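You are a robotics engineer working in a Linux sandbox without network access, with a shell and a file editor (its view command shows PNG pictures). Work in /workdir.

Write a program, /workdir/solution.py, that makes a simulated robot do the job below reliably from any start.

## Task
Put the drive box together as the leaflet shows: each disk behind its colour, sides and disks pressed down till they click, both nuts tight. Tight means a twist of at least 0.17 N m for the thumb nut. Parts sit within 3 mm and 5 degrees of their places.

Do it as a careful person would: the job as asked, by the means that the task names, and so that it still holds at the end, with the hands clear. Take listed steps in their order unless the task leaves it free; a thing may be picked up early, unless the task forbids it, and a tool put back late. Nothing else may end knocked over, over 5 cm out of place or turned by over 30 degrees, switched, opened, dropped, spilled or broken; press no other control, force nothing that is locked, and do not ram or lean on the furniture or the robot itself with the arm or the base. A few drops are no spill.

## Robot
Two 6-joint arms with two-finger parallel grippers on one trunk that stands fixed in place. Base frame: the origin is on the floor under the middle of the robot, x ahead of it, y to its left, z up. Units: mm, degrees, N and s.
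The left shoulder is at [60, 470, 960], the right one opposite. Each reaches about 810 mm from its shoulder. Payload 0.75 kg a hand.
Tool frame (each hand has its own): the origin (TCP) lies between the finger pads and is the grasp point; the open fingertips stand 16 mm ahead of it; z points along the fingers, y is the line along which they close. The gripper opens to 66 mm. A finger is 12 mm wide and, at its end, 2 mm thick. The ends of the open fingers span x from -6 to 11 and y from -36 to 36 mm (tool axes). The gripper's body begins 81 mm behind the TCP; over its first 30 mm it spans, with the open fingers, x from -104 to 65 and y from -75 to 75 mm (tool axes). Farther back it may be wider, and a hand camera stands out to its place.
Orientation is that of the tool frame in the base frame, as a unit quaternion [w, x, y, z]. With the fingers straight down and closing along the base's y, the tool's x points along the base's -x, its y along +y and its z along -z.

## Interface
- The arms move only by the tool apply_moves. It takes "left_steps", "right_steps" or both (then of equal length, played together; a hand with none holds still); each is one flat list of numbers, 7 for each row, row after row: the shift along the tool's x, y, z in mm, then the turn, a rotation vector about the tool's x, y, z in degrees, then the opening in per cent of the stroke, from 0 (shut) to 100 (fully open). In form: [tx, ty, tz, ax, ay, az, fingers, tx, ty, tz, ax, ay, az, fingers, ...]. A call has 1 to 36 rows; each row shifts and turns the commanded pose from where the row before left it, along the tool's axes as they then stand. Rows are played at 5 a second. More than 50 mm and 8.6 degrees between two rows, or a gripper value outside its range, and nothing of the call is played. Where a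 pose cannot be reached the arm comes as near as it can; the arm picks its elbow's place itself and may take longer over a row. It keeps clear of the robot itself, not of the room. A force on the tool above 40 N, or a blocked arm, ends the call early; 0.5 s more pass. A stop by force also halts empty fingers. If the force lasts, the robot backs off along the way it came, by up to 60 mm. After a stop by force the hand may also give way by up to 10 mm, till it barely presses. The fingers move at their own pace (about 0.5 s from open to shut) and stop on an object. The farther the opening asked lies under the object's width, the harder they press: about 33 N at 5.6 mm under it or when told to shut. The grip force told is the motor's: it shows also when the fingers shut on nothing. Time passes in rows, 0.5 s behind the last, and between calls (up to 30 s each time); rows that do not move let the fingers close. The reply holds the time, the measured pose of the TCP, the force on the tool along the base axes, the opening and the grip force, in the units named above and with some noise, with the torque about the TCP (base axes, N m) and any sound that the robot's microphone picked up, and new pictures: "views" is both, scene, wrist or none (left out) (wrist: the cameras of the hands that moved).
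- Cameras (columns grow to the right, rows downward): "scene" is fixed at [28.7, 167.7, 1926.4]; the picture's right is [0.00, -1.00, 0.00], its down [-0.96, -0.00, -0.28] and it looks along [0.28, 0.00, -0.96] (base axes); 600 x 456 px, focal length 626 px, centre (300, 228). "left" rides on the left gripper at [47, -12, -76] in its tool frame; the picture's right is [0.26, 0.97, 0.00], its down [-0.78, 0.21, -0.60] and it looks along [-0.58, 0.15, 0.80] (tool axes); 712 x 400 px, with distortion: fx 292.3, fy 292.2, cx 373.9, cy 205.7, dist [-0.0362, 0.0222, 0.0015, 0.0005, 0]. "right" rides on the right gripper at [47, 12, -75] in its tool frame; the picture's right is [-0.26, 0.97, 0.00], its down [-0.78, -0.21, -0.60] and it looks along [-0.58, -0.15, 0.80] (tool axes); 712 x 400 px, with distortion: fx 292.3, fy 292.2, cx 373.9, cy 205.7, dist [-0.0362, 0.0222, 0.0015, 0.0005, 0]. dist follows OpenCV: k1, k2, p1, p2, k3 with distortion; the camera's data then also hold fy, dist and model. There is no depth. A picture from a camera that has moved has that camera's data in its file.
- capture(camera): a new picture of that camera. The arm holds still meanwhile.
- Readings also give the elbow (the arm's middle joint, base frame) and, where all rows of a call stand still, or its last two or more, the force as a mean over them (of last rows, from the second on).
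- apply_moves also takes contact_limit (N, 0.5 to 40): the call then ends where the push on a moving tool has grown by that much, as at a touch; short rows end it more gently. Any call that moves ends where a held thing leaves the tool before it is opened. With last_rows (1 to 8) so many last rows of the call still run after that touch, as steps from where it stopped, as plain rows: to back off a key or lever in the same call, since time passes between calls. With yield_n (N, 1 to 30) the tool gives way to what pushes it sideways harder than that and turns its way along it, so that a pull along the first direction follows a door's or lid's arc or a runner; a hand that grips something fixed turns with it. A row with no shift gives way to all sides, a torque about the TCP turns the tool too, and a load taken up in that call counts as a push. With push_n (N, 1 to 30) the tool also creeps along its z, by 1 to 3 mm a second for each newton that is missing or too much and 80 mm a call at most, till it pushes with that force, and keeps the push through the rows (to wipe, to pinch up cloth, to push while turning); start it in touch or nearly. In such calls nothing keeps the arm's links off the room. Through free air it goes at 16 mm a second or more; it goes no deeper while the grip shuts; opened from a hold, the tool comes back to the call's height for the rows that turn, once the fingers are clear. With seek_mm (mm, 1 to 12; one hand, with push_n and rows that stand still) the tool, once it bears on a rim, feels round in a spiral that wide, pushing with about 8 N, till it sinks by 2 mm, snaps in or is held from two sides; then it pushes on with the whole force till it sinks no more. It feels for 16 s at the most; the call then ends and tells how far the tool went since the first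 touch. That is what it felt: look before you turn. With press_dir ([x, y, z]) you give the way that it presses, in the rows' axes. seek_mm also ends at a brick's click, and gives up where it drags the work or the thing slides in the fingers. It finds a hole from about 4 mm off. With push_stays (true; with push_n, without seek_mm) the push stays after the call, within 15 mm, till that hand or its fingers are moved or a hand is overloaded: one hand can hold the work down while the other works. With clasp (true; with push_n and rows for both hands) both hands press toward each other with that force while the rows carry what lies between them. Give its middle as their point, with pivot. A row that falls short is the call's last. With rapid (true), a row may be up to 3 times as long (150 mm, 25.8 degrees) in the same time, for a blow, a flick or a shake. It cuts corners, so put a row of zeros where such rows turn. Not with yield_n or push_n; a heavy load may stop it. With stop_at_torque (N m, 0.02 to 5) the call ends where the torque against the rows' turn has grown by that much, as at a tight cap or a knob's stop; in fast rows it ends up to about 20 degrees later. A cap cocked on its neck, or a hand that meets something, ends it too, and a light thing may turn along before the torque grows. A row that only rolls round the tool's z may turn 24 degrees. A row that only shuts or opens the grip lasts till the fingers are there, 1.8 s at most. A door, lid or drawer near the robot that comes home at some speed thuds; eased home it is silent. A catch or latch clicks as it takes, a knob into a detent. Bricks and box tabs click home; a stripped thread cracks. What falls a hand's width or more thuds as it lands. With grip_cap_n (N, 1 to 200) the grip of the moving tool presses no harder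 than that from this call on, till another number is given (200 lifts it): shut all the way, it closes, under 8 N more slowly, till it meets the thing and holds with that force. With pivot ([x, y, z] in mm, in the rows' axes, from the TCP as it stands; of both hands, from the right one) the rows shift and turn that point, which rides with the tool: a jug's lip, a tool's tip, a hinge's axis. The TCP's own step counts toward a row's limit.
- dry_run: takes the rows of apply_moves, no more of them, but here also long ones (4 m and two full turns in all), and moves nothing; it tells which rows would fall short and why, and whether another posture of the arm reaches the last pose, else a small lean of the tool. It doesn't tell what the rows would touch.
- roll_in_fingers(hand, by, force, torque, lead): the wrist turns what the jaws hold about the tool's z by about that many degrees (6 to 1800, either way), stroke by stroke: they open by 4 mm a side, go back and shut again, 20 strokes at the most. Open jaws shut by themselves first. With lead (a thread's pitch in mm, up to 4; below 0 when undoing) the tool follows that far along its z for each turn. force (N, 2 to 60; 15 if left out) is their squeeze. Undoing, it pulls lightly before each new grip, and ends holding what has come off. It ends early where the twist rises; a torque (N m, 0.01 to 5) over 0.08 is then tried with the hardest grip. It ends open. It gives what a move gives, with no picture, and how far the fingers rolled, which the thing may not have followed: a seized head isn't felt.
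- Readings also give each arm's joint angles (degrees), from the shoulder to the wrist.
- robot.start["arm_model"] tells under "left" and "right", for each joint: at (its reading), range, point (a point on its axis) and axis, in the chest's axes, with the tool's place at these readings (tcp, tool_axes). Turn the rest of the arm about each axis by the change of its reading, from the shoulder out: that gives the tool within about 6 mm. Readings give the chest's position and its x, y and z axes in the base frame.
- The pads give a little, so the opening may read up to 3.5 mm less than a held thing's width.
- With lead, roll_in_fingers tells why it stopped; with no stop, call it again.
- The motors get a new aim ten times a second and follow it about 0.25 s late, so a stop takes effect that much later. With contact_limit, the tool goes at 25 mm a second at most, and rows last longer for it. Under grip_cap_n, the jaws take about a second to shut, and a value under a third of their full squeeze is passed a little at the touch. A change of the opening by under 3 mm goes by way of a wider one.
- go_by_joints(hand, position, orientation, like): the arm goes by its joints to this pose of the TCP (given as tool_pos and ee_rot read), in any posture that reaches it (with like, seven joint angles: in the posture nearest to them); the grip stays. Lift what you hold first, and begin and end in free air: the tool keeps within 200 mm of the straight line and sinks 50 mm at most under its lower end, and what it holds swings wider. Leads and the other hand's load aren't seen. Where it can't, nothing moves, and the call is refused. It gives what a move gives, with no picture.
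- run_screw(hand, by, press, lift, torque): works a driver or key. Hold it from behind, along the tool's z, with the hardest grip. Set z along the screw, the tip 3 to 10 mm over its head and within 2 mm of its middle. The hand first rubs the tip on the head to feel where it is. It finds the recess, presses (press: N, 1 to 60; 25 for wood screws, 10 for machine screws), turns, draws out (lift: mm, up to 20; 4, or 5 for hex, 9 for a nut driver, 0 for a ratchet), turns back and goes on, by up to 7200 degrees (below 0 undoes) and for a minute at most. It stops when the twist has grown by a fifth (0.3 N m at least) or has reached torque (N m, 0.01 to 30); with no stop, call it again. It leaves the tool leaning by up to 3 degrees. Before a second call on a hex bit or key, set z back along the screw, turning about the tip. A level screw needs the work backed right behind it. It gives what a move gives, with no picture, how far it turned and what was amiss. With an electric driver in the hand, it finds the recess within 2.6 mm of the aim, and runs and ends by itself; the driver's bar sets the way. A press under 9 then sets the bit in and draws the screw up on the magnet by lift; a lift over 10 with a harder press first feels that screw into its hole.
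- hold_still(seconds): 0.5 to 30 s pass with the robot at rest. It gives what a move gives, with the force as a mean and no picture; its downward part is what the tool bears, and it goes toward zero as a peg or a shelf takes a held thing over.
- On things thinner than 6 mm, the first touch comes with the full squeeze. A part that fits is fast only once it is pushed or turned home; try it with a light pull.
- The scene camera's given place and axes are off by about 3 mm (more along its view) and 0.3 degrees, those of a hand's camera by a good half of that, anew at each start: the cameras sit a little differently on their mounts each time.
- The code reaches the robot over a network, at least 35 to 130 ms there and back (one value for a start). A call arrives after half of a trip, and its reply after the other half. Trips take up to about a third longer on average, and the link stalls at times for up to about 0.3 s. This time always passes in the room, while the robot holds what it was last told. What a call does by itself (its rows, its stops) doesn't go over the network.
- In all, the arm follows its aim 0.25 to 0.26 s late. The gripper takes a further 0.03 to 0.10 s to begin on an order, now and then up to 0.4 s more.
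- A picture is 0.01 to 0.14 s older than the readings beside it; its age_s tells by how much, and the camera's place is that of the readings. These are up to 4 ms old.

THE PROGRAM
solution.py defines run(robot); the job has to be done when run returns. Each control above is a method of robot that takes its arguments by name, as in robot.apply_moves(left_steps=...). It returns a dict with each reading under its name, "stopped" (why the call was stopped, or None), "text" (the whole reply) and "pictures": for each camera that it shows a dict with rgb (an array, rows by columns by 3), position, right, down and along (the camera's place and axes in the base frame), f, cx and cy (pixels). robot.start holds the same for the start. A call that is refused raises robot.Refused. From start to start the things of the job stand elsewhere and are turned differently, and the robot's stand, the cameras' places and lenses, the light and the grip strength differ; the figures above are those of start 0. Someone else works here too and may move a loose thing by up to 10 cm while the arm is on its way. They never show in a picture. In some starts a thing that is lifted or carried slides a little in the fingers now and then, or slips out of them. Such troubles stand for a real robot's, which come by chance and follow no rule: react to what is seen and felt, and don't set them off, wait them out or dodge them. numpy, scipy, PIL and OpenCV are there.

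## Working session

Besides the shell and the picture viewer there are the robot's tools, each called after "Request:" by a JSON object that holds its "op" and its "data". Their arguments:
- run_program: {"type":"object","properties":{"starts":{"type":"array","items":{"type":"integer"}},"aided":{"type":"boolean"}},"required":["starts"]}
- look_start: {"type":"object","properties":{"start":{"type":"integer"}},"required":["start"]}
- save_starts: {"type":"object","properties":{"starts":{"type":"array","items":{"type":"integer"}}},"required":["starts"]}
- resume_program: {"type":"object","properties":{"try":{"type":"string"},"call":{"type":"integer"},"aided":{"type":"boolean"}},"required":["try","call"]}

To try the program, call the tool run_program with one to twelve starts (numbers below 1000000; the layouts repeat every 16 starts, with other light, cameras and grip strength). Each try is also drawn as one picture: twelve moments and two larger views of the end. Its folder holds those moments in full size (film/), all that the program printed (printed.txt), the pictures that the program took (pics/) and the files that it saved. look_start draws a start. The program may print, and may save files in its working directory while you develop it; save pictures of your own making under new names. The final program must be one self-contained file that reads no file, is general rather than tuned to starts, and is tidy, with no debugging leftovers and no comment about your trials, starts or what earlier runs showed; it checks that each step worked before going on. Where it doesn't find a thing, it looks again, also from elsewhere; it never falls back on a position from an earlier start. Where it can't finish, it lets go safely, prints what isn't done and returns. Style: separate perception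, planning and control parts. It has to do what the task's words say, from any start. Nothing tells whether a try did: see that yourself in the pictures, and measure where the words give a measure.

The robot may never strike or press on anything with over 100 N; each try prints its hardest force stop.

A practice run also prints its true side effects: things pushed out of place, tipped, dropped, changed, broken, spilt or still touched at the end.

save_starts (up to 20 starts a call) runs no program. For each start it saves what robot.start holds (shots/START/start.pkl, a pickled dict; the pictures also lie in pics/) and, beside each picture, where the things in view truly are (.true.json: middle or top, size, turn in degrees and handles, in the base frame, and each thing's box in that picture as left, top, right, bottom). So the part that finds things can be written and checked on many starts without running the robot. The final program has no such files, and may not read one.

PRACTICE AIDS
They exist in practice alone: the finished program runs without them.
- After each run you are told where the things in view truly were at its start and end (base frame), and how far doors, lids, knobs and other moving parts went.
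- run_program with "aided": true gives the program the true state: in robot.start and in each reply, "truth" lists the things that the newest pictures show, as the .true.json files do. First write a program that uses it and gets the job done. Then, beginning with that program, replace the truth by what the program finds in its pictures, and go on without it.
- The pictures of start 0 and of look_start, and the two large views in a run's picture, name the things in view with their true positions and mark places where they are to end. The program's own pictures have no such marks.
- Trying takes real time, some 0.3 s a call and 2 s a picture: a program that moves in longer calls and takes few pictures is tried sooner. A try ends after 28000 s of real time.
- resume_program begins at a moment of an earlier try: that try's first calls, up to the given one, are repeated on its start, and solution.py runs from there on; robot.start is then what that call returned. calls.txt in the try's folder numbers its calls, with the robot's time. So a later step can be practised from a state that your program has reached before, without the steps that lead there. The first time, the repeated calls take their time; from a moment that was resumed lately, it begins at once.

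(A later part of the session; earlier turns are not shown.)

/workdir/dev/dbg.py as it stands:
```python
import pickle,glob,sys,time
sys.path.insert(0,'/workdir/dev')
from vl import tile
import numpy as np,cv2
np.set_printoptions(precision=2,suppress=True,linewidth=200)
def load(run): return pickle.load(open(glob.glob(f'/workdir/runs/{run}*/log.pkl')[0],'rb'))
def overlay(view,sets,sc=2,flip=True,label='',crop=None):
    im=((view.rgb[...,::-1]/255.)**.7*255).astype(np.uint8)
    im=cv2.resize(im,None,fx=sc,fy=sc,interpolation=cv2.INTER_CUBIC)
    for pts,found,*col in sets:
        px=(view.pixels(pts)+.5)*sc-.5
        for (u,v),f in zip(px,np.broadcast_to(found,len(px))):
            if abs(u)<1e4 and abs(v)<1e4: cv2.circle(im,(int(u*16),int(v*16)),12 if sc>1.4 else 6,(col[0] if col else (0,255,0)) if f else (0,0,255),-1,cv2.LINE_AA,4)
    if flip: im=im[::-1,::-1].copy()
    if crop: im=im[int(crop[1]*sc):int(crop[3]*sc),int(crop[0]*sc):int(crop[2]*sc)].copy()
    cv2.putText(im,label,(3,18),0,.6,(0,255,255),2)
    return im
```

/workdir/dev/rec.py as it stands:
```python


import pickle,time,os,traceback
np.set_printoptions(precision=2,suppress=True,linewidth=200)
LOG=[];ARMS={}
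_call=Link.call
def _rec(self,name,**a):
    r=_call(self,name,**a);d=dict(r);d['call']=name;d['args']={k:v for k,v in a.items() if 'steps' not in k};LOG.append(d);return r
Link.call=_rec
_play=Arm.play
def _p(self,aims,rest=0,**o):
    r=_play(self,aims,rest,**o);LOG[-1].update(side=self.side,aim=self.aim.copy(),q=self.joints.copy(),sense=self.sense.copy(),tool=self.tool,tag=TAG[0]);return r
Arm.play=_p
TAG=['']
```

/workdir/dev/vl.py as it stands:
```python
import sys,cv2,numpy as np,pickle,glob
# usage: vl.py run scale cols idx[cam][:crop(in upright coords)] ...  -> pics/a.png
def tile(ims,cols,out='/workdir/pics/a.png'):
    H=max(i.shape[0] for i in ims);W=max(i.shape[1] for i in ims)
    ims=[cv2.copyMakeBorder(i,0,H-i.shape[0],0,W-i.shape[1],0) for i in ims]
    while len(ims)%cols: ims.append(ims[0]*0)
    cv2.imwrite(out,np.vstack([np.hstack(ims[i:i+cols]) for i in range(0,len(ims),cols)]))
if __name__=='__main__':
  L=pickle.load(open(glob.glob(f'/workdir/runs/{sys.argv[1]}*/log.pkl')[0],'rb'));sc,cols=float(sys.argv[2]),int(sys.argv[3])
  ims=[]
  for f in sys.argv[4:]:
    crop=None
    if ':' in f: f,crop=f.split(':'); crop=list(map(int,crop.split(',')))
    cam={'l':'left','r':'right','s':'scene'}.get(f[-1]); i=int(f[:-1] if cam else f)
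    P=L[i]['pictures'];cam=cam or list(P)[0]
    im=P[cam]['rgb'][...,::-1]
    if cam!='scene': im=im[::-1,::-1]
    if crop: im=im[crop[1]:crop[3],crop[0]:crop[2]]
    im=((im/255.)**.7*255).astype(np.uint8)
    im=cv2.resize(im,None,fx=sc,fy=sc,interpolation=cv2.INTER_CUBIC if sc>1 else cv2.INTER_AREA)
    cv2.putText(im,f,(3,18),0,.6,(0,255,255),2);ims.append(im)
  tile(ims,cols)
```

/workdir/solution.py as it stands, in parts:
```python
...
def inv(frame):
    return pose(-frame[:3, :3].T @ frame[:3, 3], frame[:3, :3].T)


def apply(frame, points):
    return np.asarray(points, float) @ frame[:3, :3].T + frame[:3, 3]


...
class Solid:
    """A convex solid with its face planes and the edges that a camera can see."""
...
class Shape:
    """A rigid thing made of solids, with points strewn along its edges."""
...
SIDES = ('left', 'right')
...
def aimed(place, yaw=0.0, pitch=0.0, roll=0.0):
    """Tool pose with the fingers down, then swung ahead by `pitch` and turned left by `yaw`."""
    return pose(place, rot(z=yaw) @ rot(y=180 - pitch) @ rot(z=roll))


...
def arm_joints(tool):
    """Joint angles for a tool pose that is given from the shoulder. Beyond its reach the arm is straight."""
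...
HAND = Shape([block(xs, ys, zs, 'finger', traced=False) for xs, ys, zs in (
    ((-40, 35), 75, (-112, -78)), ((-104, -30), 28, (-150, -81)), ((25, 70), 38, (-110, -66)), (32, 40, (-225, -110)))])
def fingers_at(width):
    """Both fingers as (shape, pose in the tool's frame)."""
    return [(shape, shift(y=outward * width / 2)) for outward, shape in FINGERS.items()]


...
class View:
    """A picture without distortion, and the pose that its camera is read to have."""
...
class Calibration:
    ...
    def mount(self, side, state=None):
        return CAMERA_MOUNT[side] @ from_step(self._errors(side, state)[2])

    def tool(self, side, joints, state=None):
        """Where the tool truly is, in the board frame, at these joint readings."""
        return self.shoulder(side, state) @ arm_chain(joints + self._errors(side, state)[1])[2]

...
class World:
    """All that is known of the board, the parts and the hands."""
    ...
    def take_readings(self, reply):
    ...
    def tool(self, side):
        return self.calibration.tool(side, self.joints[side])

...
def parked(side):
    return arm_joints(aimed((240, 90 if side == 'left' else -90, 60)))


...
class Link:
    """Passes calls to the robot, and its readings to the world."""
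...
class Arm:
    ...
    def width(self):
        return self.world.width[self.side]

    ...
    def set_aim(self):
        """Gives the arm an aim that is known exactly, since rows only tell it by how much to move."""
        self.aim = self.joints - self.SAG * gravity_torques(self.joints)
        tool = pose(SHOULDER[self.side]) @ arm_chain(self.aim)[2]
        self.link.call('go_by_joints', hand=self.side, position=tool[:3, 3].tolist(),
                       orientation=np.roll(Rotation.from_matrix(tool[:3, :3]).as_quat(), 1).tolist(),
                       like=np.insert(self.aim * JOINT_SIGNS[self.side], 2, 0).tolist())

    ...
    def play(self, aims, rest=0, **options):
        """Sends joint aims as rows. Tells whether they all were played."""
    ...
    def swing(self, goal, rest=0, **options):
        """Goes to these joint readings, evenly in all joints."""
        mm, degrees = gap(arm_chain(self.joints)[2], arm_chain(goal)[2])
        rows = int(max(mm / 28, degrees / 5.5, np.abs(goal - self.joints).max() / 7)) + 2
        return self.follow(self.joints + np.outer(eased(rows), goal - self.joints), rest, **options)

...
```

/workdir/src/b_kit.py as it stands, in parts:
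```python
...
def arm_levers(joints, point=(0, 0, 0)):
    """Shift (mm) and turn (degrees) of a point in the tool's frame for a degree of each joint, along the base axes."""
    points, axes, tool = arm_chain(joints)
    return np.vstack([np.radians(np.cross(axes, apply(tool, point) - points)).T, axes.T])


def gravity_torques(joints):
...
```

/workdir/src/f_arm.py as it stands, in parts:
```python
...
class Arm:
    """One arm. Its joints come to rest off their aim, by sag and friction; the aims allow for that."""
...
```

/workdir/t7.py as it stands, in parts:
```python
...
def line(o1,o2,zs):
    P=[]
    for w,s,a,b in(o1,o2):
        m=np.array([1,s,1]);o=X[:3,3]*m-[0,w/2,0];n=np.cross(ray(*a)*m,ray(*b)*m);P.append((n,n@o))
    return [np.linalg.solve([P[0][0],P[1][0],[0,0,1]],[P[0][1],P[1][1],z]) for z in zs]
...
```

```bash
cd /workdir; cat > dev/all.py <<'E'
import glob
for f in sorted(glob.glob('/workdir/src/[a-z]_*.py'))+['/workdir/dev/dbg.py']: exec(compile(open(f).read(),f,'exec'))
E
cat > t1.py <<'E'
exec(open('dev/all.py').read())
for r in('007_start2','007_start16','007_start5'):
    L=load(r);print(r);E=[];T=[]
    for i,l in enumerate(L):
        if l.get('side')!='left':continue
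        F=l.get('left_mean force',l['left_contact_force']);J=arm_levers(l['q']);t=np.degrees(J[:3].T@F)/1000+J[3:].T@l['left_moment']
        E.append(l['q']-l['aim']);T.append(np.r_[t,gravity_torques(l['q'])])
        if l['tag']=='servo' and r!='007_start16': print('  daim',l['aim']-p['aim'],'dq',l['q']-p['q'],'e',l['q']-l['aim']-Arm.SAG*gravity_torques(l['q']))
        if l['stopped']: print(l['text'])
        p=l
    E=np.array(E);T=np.array(T)
    for j in range(6):
        A=np.c_[E[:,j],T[:,6+j],np.ones(len(E))];c=np.linalg.lstsq(A,T[:,j],rcond=None)[0];print(j,'Nm/deg,grav,const',c,'res',np.std(A@c-T[:,j]).round(2),'of',np.std(T[:,j]).round(2))
E
python3 t1.py; python3 - <<'E'
import pickle
L=pickle.load(open('/workdir/runs/007_start2/log.pkl','rb'));print([(i,list(l['pictures'])) for i,l in enumerate(L) if l.get('pictures')])
E
python3 dev/vl.py 007_start2 1.1 2 78 80 82 84
```

```text
007_start2
  daim [  5.97  -5.84   9.19   7.51 -13.28  11.31] dq [  5.97  -4.43   8.9    7.5  -13.13  10.96] e [ 0.02  1.02 -0.17 -0.17  0.21 -0.04]
  daim [ 0.03  0.    0.    0.   -0.35  0.  ] dq [ 0.02 -0.05  0.03  0.05 -0.12  0.06] e [ 0.01  0.97 -0.14 -0.11  0.44  0.03]
  daim [ 0.1   0.    0.   -0.54 -0.28  0.  ] dq [ 0.08 -0.04 -0.06 -0.31 -0.07  0.15] e [-0.01  0.93 -0.2   0.11  0.65  0.18]
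  daim [-0.22  1.64  0.    0.62 -0.15 -0.44] dq [ 0.    0.07  0.2   0.15 -1.   -0.4 ] e [ 0.22 -0.64 -0.   -0.35 -0.2   0.22]
  daim [0.01 0.   0.   0.   0.43 0.  ] dq [-0.11  0.14  0.08  0.39  0.51 -0.28] e [ 0.1  -0.5   0.08  0.04 -0.12 -0.05]
  daim [-0.2   0.    0.    0.6   0.   -0.46] dq [-0.23  0.07 -0.07  0.61  0.15 -0.51] e [ 0.06 -0.43  0.    0.04  0.03 -0.1 ]
  daim [ 0.28 -1.75  0.   -0.81 -0.    0.65] dq [ 0.15 -0.   -0.06 -0.68  0.16  0.42] e [-0.07  1.31 -0.06  0.17  0.19 -0.33]
  daim [-0.23  0.    0.    0.49 -0.13  0.  ] dq [ 0.01 -0.09  0.06 -0.02 -0.12  0.49] e [ 0.18  1.23  0.01 -0.35  0.2   0.16]
  daim [-0.02  0.    0.    0.12 -0.11 -0.23] dq [-0.01 -0.01 -0.11  0.27 -0.22 -0.32] e [ 0.2   1.22 -0.11 -0.19  0.09  0.07]
  daim [-2.43  8.17 -5.34  0.55 -0.27 -3.01] dq [-2.44  6.35 -4.55  0.73 -0.63 -2.85] e [ 0.19 -0.64  0.69 -0.01 -0.27  0.23]
  daim [ 0.   -2.16  0.   -0.28  0.   -0.23] dq [ 0.   -0.2  -0.59 -0.24  0.62 -0.31] e [0.19 1.32 0.09 0.02 0.34 0.16]
  daim [0.   2.26 0.   0.   0.47 0.66] dq [-0.03  0.37 -0.   -0.05 -0.21  0.41] e [ 0.16 -0.57  0.09 -0.03 -0.33 -0.09]
  daim [0.27 0.   0.   0.   0.12 0.  ] dq [ 0.28  0.08  0.18 -0.14  0.1   0.16] e [ 0.17 -0.49  0.27 -0.16 -0.36  0.07]
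  daim [-0.26 -2.06  0.    0.15 -0.33 -0.5 ] dq [-0.14 -0.76  0.14  0.3  -0.1  -0.41] e [ 0.3   0.82  0.41 -0.01 -0.13  0.16]
  daim [-0.09  1.85  0.   -0.11 -0.11  0.  ] dq [-0.17  0.33 -0.04 -0.11 -0.17 -0.14] e [ 0.22 -0.7   0.37 -0.02 -0.18  0.03]
  daim [ 0.29  0.    0.   -0.3   0.27  0.54] dq [ 0.    0.03 -0.01 -0.01  0.11  0.07] e [-0.07 -0.67  0.36  0.27 -0.35 -0.44]
  daim [0.04 0.   0.   0.   0.06 0.  ] dq [ 0.02 -0.01  0.06  0.01 -0.05 -0.  ] e [-0.09 -0.68  0.42  0.28 -0.46 -0.45]
  daim [0.05 0.   0.   0.   0.01 0.  ] dq [ 0.02  0.05  0.02 -0.05 -0.04  0.03] e [-0.12 -0.62  0.44  0.23 -0.51 -0.41]
  daim [  3.45  -0.06  11.85   2.64 -11.59  -1.56] dq [  3.49  -0.04  11.42   2.41 -11.11  -1.35] e [-0.08 -0.57  0.05 -0.01 -0.02 -0.2 ]
  daim [-0.35 -1.67  0.    0.15 -0.46  0.33] dq [ 0.02 -0.17 -0.   -0.   -0.21  0.88] e [ 0.28  0.93  0.04 -0.16  0.23  0.35]
  daim [-0.08  0.    0.    0.22 -0.27 -0.46] dq [-0.11 -0.14  0.    0.45 -0.38 -0.77] e [0.25 0.79 0.04 0.08 0.12 0.04]
  daim [ 0.51  0.    0.   -0.75  0.67  0.19] dq [ 0.24 -0.06  0.16 -0.47  0.11  0.06] e [-0.02  0.73  0.2   0.35 -0.44 -0.09]
  daim [-0.38  0.    0.    0.   -0.79  0.  ] dq [-0.2  -0.06  0.04 -0.38 -0.26  0.09] e [ 0.17  0.67  0.25 -0.03  0.08 -0.  ]
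  daim [ 0.35  0.    0.    0.18 -0.03  0.2 ] dq [ 0.17  0.02 -0.11 -0.14  0.03  0.57] e [-0.01  0.69  0.14 -0.35  0.14  0.37]
  daim [0.   0.   0.   0.17 0.68 0.09] dq [-0.   -0.1   0.08  0.51  0.36 -0.09] e [-0.01  0.59  0.22 -0.   -0.18  0.19]
  daim [-0.36  1.42  0.    0.3  -0.7  -0.66] dq [-0.21  0.21  0.02  0.44 -0.6  -0.93] e [ 0.14 -0.62  0.24  0.14 -0.08 -0.07]
  daim [-0.03  0.    0.    0.    0.38  0.  ] dq [-0.01  0.08 -0.1  -0.05  0.3   0.02] e [ 0.15 -0.55  0.14  0.09 -0.17 -0.05]
  daim [-1.48  6.22 -4.75  0.79 -1.01 -2.31] dq [-1.55  6.28 -4.23  1.11 -0.97 -2.86] e [ 0.07 -0.52  0.68  0.4  -0.12 -0.6 ]
  daim [ 0.17 -1.7   0.   -0.11 -0.27 -0.43] dq [-0.01 -0.08 -0.07 -0.18 -0.17  0.08] e [-0.11  1.1   0.6   0.33 -0.02 -0.09]
  daim [0.07 0.   0.   0.   0.   0.  ] dq [ 0.01 -0.07 -0.11 -0.06  0.12  0.13] e [-0.17  1.03  0.49  0.28  0.1   0.04]
  daim [0.05 0.   0.   0.   0.41 0.  ] dq [ 0.22 -0.07 -0.11 -0.34  0.12 -0.05] e [ 0.01  0.96  0.38 -0.06 -0.19 -0.01]
  daim [-0.24  0.    0.    0.    0.22  0.  ] dq [-0.03 -0.08 -0.14 -0.06  0.72  0.07] e [ 0.22  0.88  0.24 -0.12  0.3   0.06]
  daim [-0.11  1.8   0.   -0.01 -0.04  0.53] dq [-0.01  0.14  0.02  0.03 -0.48  0.61] e [ 0.32 -0.78  0.26 -0.07 -0.14  0.15]
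  daim [-0.05  0.    0.    0.   -0.2   0.  ] dq [-0.17  0.19  0.02  0.03 -0.   -0.03] e [ 0.2  -0.59  0.29 -0.05  0.06  0.11]
  daim [0.34 0.   0.   0.   0.1  0.  ] dq [ 0.14  0.   -0.07 -0.04  0.05  0.08] e [ 0.   -0.59  0.21 -0.09  0.    0.19]
0 Nm/deg,grav,const [ 0.11  0.   -0.07] res 0.27 of 0.27
1 Nm/deg,grav,const [ 2.89 -0.13 -2.13] res 1.83 of 3.71
2 Nm/deg,grav,const [ 3.08  0.33 -3.05] res 0.95 of 1.51
3 Nm/deg,grav,const [ 0.35 -0.28 -0.01] res 0.16 of 0.18
4 Nm/deg,grav,const [ 0.9  -0.66  0.07] res 1.01 of 1.09
5 Nm/deg,grav,const [ 0.03 -5.93  0.01] res 0.04 of 0.04
007_start16
time_s: 88.5
left_tool_pos: [431.7, 226.1, 784.4]
left_ee_rot: [0.195, 0.026, 0.98, -0.005]
left_contact_force: [1.5, -0.8, -0.6]
left_moment: [-0.18, -0.07, -0.07]
left_width: 0.0
left_grip_force: 0.0
left_joint angles: [39.1, 27.0, 0.0, 113.4, -32.7, 24.5, 64.2]
left_elbow: [206.9, 350.9, 1199.9]
right_tool_pos: [297.5, -558.4, 1020.0]
right_ee_rot: [0.002, -0.002, 1.0, 0.003]
right_contact_force: [0.0, -0.3, -0.2]
right_moment: [0.0, 0.02, -0.01]
right_width: 65.9
right_grip_force: 0.1
right_joint angles: [-20.7, -19.4, 0.0, 117.7, 0.4, 81.7, -21.0]
right_elbow: [19.1, -455.0, 1263.0]
left joints allow a turn about the tool's z of: [240.0, -110.0]
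chest position: [-0.1, -0.1, 959.9]
chest axes: [[1.0, 0.0, 0.0], [0.0, 1.0, 0.0], [0.0, 0.0, 1.0]]
stops so far: 1, the hardest at 40 N
stopped in row 2 (left hand): the force on the tool passed its limit at 40 N (the readings are from after the stop); the commanded pose is now the measured one
0 Nm/deg,grav,const [0.5  0.   0.07] res 0.22 of 0.24
1 Nm/deg,grav,const [ 3.11  0.15 -2.93] res 1.46 of 3.05
2 Nm/deg,grav,const [ 3.99 -0.71  0.95] res 0.47 of 1.48
3 Nm/deg,grav,const [-0.11  0.17 -0.03] res 0.08 of 0.08
4 Nm/deg,grav,const [ 0.52 -2.71  0.82] res 1.02 of 1.06
5 Nm/deg,grav,const [-0.01 -7.21  0.  ] res 0.04 of 0.04
007_start5
  daim [  5.77  -5.46   9.04   6.09 -14.25  12.67] dq [  5.94  -3.68   7.86   6.02 -13.55  12.83] e [-0.02  1.13 -0.38 -0.34  0.24  0.27]
  daim [-0.31  0.    0.    0.35  0.58 -0.91] dq [-0.03 -0.03  0.07  0.24  0.24 -0.71] e [ 0.26  1.09 -0.31 -0.45 -0.1   0.46]
  daim [-0.2   0.    0.    0.13 -0.67 -0.27] dq [-0.29 -0.15  0.2   0.3  -0.14 -0.53] e [ 0.17  0.94 -0.12 -0.27  0.43  0.2 ]
  daim [-0.02  0.    0.    0.   -0.2   0.  ] dq [-0.07  0.04  0.18  0.39 -0.59 -0.54] e [ 0.12  0.98  0.06  0.12  0.05 -0.33]
  daim [ 0.45 -0.29  0.   -1.06  0.35  0.61] dq [ 0.17 -0.05  0.02 -1.13  0.3   0.94] e [-0.15  1.23  0.08  0.06 -0.01 -0.01]
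  daim [ 0.05 -0.13  0.    0.72 -0.27 -0.34] dq [ 0.05 -0.27  0.04  0.44 -0.24 -0.37] e [-0.15  1.09  0.12 -0.22  0.02 -0.04]
  daim [-0.31  0.    0.    0.    0.18  0.  ] dq [ 0.   -0.05 -0.    0.1   0.03 -0.11] e [ 0.16  1.04  0.12 -0.11 -0.12 -0.16]
  daim [ 0.    1.77  0.   -0.41  0.01  0.24] dq [-0.09  0.1  -0.04 -0.01  0.3   0.2 ] e [ 0.07 -0.63  0.08  0.28  0.17 -0.2 ]
  daim [ 0.24  0.    0.    0.   -0.05  0.  ] dq [ 0.02 -0.02  0.07 -0.1  -0.1   0.18] e [-0.15 -0.65  0.15  0.18  0.11 -0.02]
  daim [-2.74  6.41 -6.02  1.1   0.03 -2.89] dq [-2.4   6.4  -5.44  0.82 -0.16 -2.71] e [ 0.19 -0.71  0.74 -0.1  -0.08  0.16]
  daim [-0.08  0.    0.    0.13 -0.22 -0.27] dq [ 0.    0.01 -0.06 -0.01 -0.01  0.01] e [ 0.28 -0.69  0.68 -0.24  0.14  0.44]
  daim [-0.07  0.    0.    0.02  0.13 -0.24] dq [-0.11  0.04  0.01  0.19 -0.11 -0.32] e [ 0.24 -0.66  0.68 -0.07 -0.11  0.35]
  daim [-0.05  0.    0.    0.    0.1   0.  ] dq [-0.08 -0.01 -0.02 -0.03  0.   -0.17] e [ 0.2  -0.67  0.67 -0.1  -0.2   0.18]
  daim [0.4  0.   0.   0.   0.12 0.  ] dq [-0.04  0.07 -0.1   0.16  0.3  -0.37] e [-0.24 -0.6   0.56  0.06 -0.03 -0.2 ]
  daim [ 0.08  0.    0.   -0.39 -0.22  0.48] dq [ 0.13 -0.01  0.   -0.3  -0.16  0.22] e [-0.2  -0.61  0.57  0.15  0.03 -0.46]
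  daim [-0.42  0.    0.    0.33  0.18  0.25] dq [ 0.01  0.18 -0.45 -0.01  0.38  1.08] e [ 0.23 -0.43  0.12 -0.18  0.24  0.37]
  daim [ 0.45  0.    0.   -0.42  0.2  -0.55] dq [ 0.12  0.04 -0.12 -0.23  0.27 -0.4 ] e [-0.1  -0.39 -0.01  0.01  0.31  0.52]
  daim [-0.37  0.    0.    0.    0.23  0.  ] dq [ 0.   -0.01  0.03 -0.01 -0.04 -0.48] e [ 0.28 -0.4   0.02  0.    0.04  0.03]
  daim [  3.71  -2.73  13.16   1.67 -12.11  -0.02] dq [  3.31  -1.16  12.37   1.38 -11.54  -0.26] e [-0.12  1.2  -0.74 -0.3   0.61 -0.21]
  daim [ 0.05  0.    0.   -0.44  0.09  0.48] dq [-0.01 -0.11  0.29  0.07 -0.15  0.33] e [-0.19  1.1  -0.45  0.21  0.36 -0.35]
  daim [ 0.02  0.    0.    0.   -0.34  0.  ] dq [ 0.11 -0.04  0.01 -0.34 -0.21  0.22] e [-0.09  1.06 -0.44 -0.12  0.49 -0.14]
  daim [-0.39  0.    0.    0.31 -0.12  0.  ] dq [-0.11  0.   -0.04  0.11 -0.04 -0.02] e [ 0.19  1.06 -0.49 -0.32  0.57 -0.16]
  daim [ 0.41  0.    0.    0.   -0.04  0.  ] dq [ 0.08 -0.1   0.11 -0.02 -0.22  0.38] e [-0.13  0.96 -0.38 -0.34  0.39  0.22]
  daim [0.04 0.   0.   0.   0.18 0.  ] dq [ 0.05 -0.03  0.09  0.01 -0.24 -0.01] e [-0.12  0.94 -0.29 -0.33 -0.03  0.21]
  daim [ 0.    0.    0.    0.    0.14 -0.48] dq [-0.01 -0.02  0.05  0.19 -0.04 -0.5 ] e [-0.13  0.91 -0.24 -0.14 -0.21  0.2 ]
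  daim [ 0.01  0.    0.   -0.5   0.14  0.75] dq [ 0.04 -0.02  0.17 -0.55  0.31  0.53] e [-0.1   0.89 -0.07 -0.19 -0.04 -0.02]
  daim [-0.39  0.    0.    0.66 -0.79 -0.73] dq [-0.11 -0.07  0.05  0.58 -0.35 -0.69] e [ 0.17  0.82 -0.02 -0.27  0.41  0.02]
  daim [-1.61  7.62 -5.37  0.98 -0.6  -2.28] dq [-1.58  6.2  -4.87  0.79 -0.89 -2.13] e [ 0.21 -0.63  0.49 -0.46  0.12  0.18]
  daim [0.32 0.   0.   0.   0.56 0.  ] dq [ 0.01  0.05 -0.08  0.03  0.12  0.11] e [-0.11 -0.58  0.41 -0.43 -0.33  0.29]
  daim [0.   0.   0.   0.   0.31 0.  ] dq [ 0.    0.06 -0.27  0.4   0.99 -0.2 ] e [-0.11 -0.52  0.14 -0.04  0.36  0.09]
  daim [-0.44  0.    0.    0.   -0.18  0.  ] dq [-0.07  0.02 -0.02 -0.27 -0.5   0.15] e [ 0.26 -0.5   0.11 -0.31  0.04  0.24]
  daim [0.   0.   0.   0.   0.14 0.  ] dq [-0.02  0.03  0.    0.07 -0.06 -0.07] e [ 0.25 -0.48  0.12 -0.24 -0.16  0.17]
  daim [0.   0.   0.   0.   0.29 0.  ] dq [-0.    0.09 -0.18 -0.09  0.71  0.08] e [ 0.24 -0.38 -0.06 -0.33  0.26  0.24]
0 Nm/deg,grav,const [0.66 0.   0.01] res 0.31 of 0.32
1 Nm/deg,grav,const [ 1.98 -0.21 -0.77] res 2.05 of 2.83
2 Nm/deg,grav,const [ 3.09 -0.37  0.08] res 1.5 of 2.04
3 Nm/deg,grav,const [ 0.16 -0.28 -0.02] res 0.13 of 0.14
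4 Nm/deg,grav,const [ 1.3   1.18 -0.33] res 1.56 of 1.62
5 Nm/deg,grav,const [ 0.01 -4.   -0.03] res 0.04 of 0.04
[(0, ['scene', 'right', 'left']), (5, ['scene']), (7, ['right']), (9, ['right']), (11, ['right']), (13, ['right']), (16, ['left']), (18, ['left']), (20, ['left']), (22, ['left']), (24, ['left']), (52, ['left']), (77, ['right']), (79, ['right']), (81, ['right']), (83, ['right'])]Traceback (most recent call last):
  File "/workdir/dev/vl.py", line 15, in <module>
    P=L[i]['pictures'];cam=cam or list(P)[0]
                                  ~~~~~~~^^^
IndexError: list index out of range
```

View /workdir/pics/a.png

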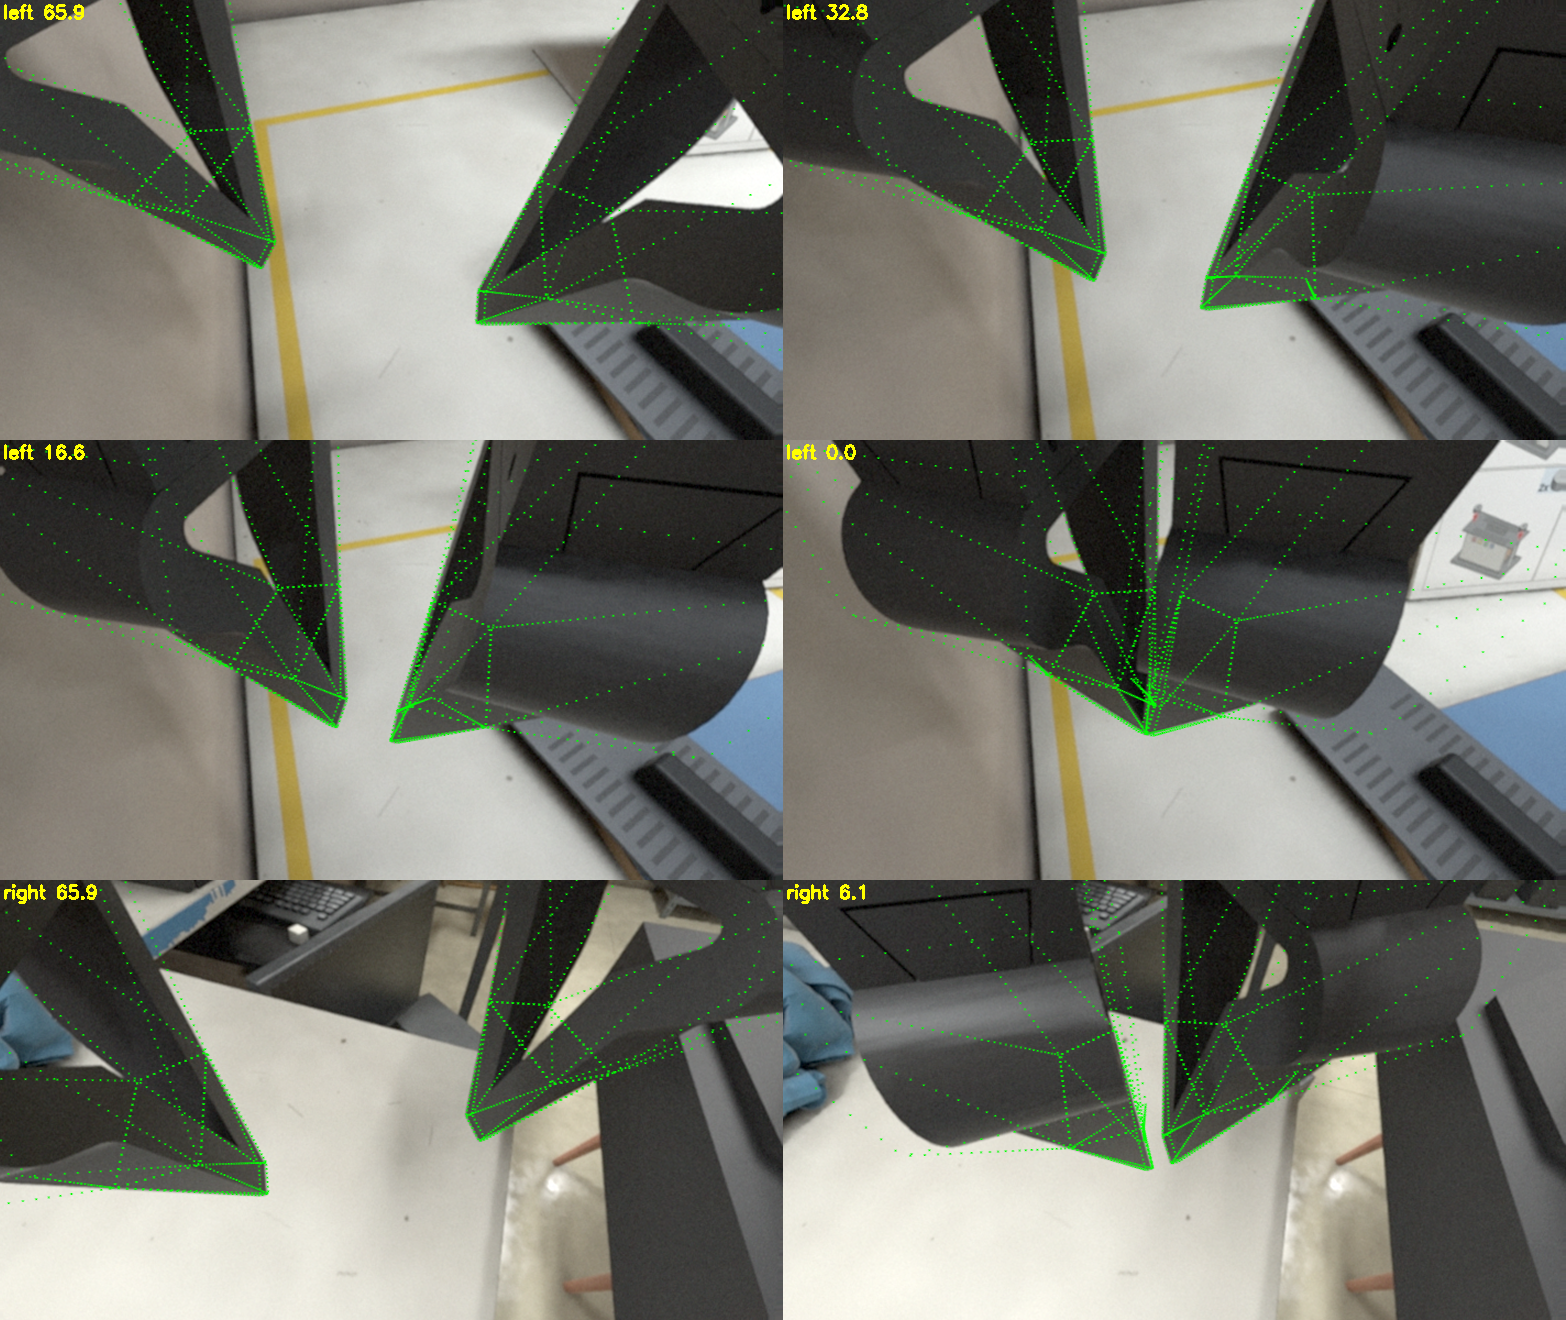

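```bash
cd /workdir; cat > dev/e5.py <<'E'

def run(robot):
    W=World();link=Link(robot,W);A={s:Arm(link,s) for s in SIDES};LOG.append(dict(robot.start))
    try:
        for s,a in A.items(): a.set_aim()
        A['right'].swing(parked('right'));a=A['left'];a.swing(arm_joints(aimed((400,-340,0),0,20)),5)
        TAG[0]='zero'
        for k in range(8): a.play([],2)
        for j in range(6):
            TAG[0]='j%d'%j
            for d in[1]*14+[-1]*18: a.play([a.aim+np.eye(6)[j]*d*[.06,.2,.12,.1,.1,.1][j]],0)
    except Exception: traceback.print_exc()
    finally: pickle.dump(LOG,open('log.pkl','wb'))
E
cat src/[a-f]_*.py dev/rec.py dev/e5.py > solution.py
cat > t1.py <<'E'
exec(open('dev/all.py').read())
L=load('007_start2');W=World();W.calibration.state=pickle.load(open('runs/007_start2/cal.pkl','rb'));ims=[]
for i in(77,79,81,83):
    W.take_readings(L[i-1]);W.take_readings(L[i]);v=View(L[i]['pictures']['right']);T=inv(W.tool('right')@W.calibration.mount('right'))@W.tool('left');sets=[]
    for S,P in [(HAND,np.eye(4))]+fingers_at(W.width['left']):
        S2=Shape([Solid(s.corners,'finger') for s in S.solids]);sets.append((apply(T@P,S2.points[::3]),True))
    v.rgb=((v.rgb/255.)**.7*255).astype(np.uint8)
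    ims.append(overlay(v,sets,1.9,crop=(170,20,570,380)))
tile(ims,2)
E
python3 t1.py
```

```text
(no output)
```

View /workdir/pics/a.png

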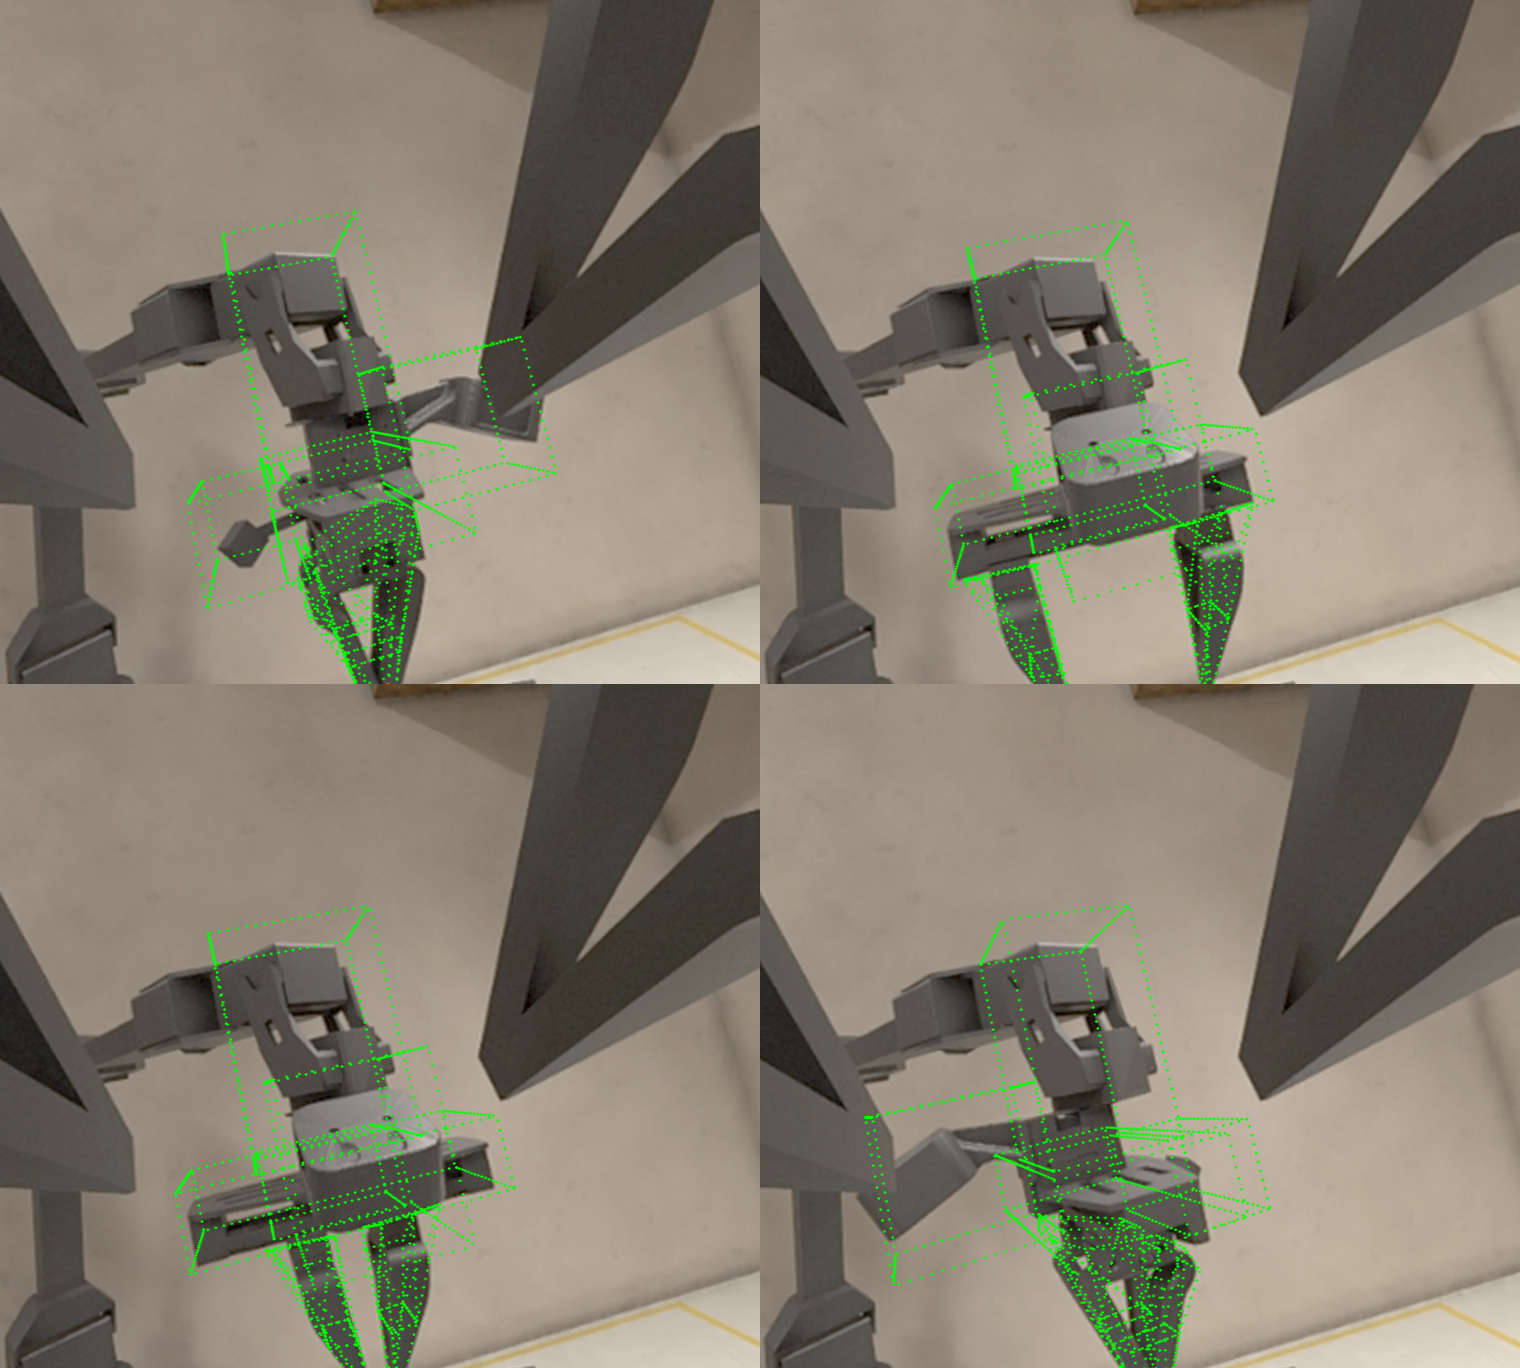

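Request:
{"op": "run_program", "data": {"starts": [2], "aided": true}}

```text
start 2: the program ran to its end; ended at 161 s after 204 calls; force stops 0; side effects: none; picture: runs/008_start2/film.png
truly, at the start (base frame, mm): backplane board middle [350.0, 125.0, 764.0], turned -90.0 degrees; fan cassette middle [430.0, -161.0, 802.0], turned -90.0 degrees; dust filter middle [430.0, -101.0, 802.0], turned -90.0 degrees; controller card middle [430.0, -47.0, 802.0], turned -90.0 degrees; drive box lid middle [524.0, 484.0, 761.0], turned -105.0 degrees; front side panel middle [465.0, 327.0, 807.0], turned 0.0 degrees; rear side panel middle [465.0, 278.0, 807.0], turned 0.0 degrees; red disk drive middle [550.0, -119.0, 805.0], turned -90.0 degrees; yellow disk drive middle [550.0, -35.0, 805.0], turned -90.0 degrees; green disk drive middle [550.0, -161.0, 805.0], turned -90.0 degrees; blue disk drive middle [550.0, -77.0, 805.0], turned -90.0 degrees; thumb nut middle [332.0, -61.0, 760.0], turned -56.0 degrees; thumb nut middle [333.0, -134.0, 760.0], turned 150.0 degrees; drive box base middle [470.0, 125.0, 821.0], turned -90.0 degrees; blue job board middle [455.0, 125.0, 762.0], turned -90.0 degrees
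truly, at the end (base frame, mm): backplane board middle [350.0, 125.0, 764.0], turned -90.0 degrees; fan cassette middle [430.0, -161.0, 802.0], turned -90.0 degrees; dust filter middle [430.0, -101.0, 802.0], turned -90.0 degrees; controller card middle [430.0, -47.0, 802.0], turned -90.0 degrees; drive box lid middle [524.0, 484.0, 761.0], turned -105.0 degrees; front side panel middle [465.0, 327.0, 807.0], turned 0.0 degrees; rear side panel middle [465.0, 278.0, 807.0], turned 0.0 degrees; red disk drive middle [550.0, -119.0, 805.0], turned -90.0 degrees; yellow disk drive middle [550.0, -35.0, 805.0], turned -90.0 degrees; green disk drive middle [550.0, -161.0, 805.0], turned -90.0 degrees; blue disk drive middle [550.0, -77.0, 805.0], turned -90.0 degrees; thumb nut middle [333.0, -134.0, 760.0], turned 150.0 degrees; drive box base middle [470.0, 125.0, 821.0], turned -90.0 degrees; blue job board middle [455.0, 125.0, 762.0], turned -90.0 degrees; drive box leaflet middle [767.0, 58.0, 873.0], turned -95.0 degrees
```

```bash
cd /workdir; cat >> dev/dbg.py <<'E'
def plot(series,title='',size=(500,260)):
    """series: list of (x,y)"""
    im=np.full((size[1],size[0],3),255,np.uint8);X=np.concatenate([s[0] for s in series]);Y=np.concatenate([s[1] for s in series])
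    cols=[(0,0,0),(0,0,255),(0,160,0),(255,0,0),(0,160,220),(200,0,200),(160,160,0),(120,120,120)]
    f=lambda x,y:np.c_[40+(np.array(x)-X.min())/(np.ptp(X)+1e-9)*(size[0]-50),size[1]-15-(np.array(y)-Y.min())/(np.ptp(Y)+1e-9)*(size[1]-35)].astype(np.int32)
    for y in np.linspace(Y.min(),Y.max(),5):
        p=f([X.min()],[y])[0];cv2.line(im,(40,p[1]),(size[0],p[1]),(220,220,220));cv2.putText(im,'%.2f'%y,(0,p[1]+4),0,.35,(0,0,0))
    for (x,y),c in zip(series,cols*9):
        P=f(x,y);cv2.polylines(im,[P],False,c,1,cv2.LINE_AA)
        for p in P: cv2.circle(im,tuple(p),2,c,-1)
    cv2.putText(im,title+'  x %.1f..%.1f'%(X.min(),X.max()),(45,12),0,.4,(0,0,0));return im
E
cat > t1.py <<'E'
exec(open('dev/all.py').read())
L=load('008');ims=[]
for tag in['j%d'%j for j in range(6)]:
    S=[l for l in L if l.get('tag')==tag];j=int(tag[1]);q=np.array([l['q'] for l in S]);a=np.array([l['aim'] for l in S]);n=np.arange(len(S))
    ims.append(plot([(n,a[:,j]-a[0,j])]+[(n,q[:,k]-(q[0,k] if k!=j else a[0,j])) for k in range(6)],tag+' aim k; r g b orange magenta cyan',(520,330)))
print(np.array([l['q']-l['aim'] for l in L if l.get('tag')=='zero']))
for l in [l for l in L if l.get('tag')=='j1'][12:26]: print(l['aim'][1].round(2),l['q']-l['aim'],l['left_contact_force'],l['left_moment'])
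tile(ims,3)
E
python3 t1.py
```

```text
[[ 0.12  0.2   0.68 -0.44  0.38  0.23]
 [ 0.12  0.23  0.63 -0.44  0.4   0.24]
 [ 0.13  0.2   0.67 -0.43  0.31  0.22]
 [ 0.1   0.27  0.56 -0.38  0.35  0.21]
 [ 0.1   0.3   0.52 -0.38  0.37  0.21]
 [ 0.09  0.32  0.49 -0.38  0.38  0.2 ]
 [ 0.09  0.34  0.43 -0.38  0.42  0.21]
 [ 0.09  0.34  0.45 -0.38  0.36  0.2 ]]
27.71 [ 0.11  0.21  0.75  0.02 -0.17 -0.01] [-6.3, 5.6, -0.6] [-0.14, -0.17, -0.08]
27.91 [ 0.12  0.02  0.73  0.02 -0.17  0.01] [-2.9, 3.4, 1.3] [0.08, 0.07, 0.04]
27.71 [ 0.09  0.42  0.61  0.02 -0.11 -0.02] [-6.5, 6.9, -0.9] [-0.12, -0.14, -0.08]
27.51 [ 0.08  0.67  0.51  0.02 -0.01 -0.02] [-3.7, 4.2, -0.5] [-0.14, -0.14, -0.04]
27.31 [ 0.08  0.91  0.4  -0.01  0.37  0.03] [-5.6, 4.4, -1.8] [-0.12, -0.19, -0.12]
27.11 [ 0.08  1.1   0.57 -0.17 -0.21 -0.  ] [3.2, -3.2, -0.2] [0.07, 0.03, 0.0]
26.91 [ 0.08  1.27  0.65 -0.12  0.02 -0.07] [-1.8, 1.1, -1.8] [-0.22, -0.09, -0.07]
26.71 [ 0.09  1.45  0.67 -0.14 -0.04  0.26] [0.8, -0.2, -1.6] [-0.01, 0.04, 0.01]
26.51 [ 0.09  1.63  0.66  0.01 -0.05  0.19] [6.1, -4.2, -1.1] [0.13, 0.17, 0.05]
26.31 [ 0.06  1.79  0.63 -0.13 -0.01  0.08] [2.5, -2.3, -3.2] [0.05, -0.04, -0.01]
26.11 [ 0.07  1.97  0.59 -0.23  0.03  0.14] [1.5, -1.2, -3.2] [-0.09, -0.14, -0.07]
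25.91 [ 0.08  2.16  0.51 -0.19  0.22  0.09] [0.9, 0.0, -3.2] [-0.1, -0.18, -0.1]
25.71 [ 0.02  2.    0.61  0.01  0.19 -0.09] [5.0, -5.2, -2.0] [0.0, 0.09, 0.02]
25.51 [-0.01  1.93  0.59  0.02  0.08 -0.13] [5.4, -5.9, -1.2] [0.17, 0.09, 0.04]
```

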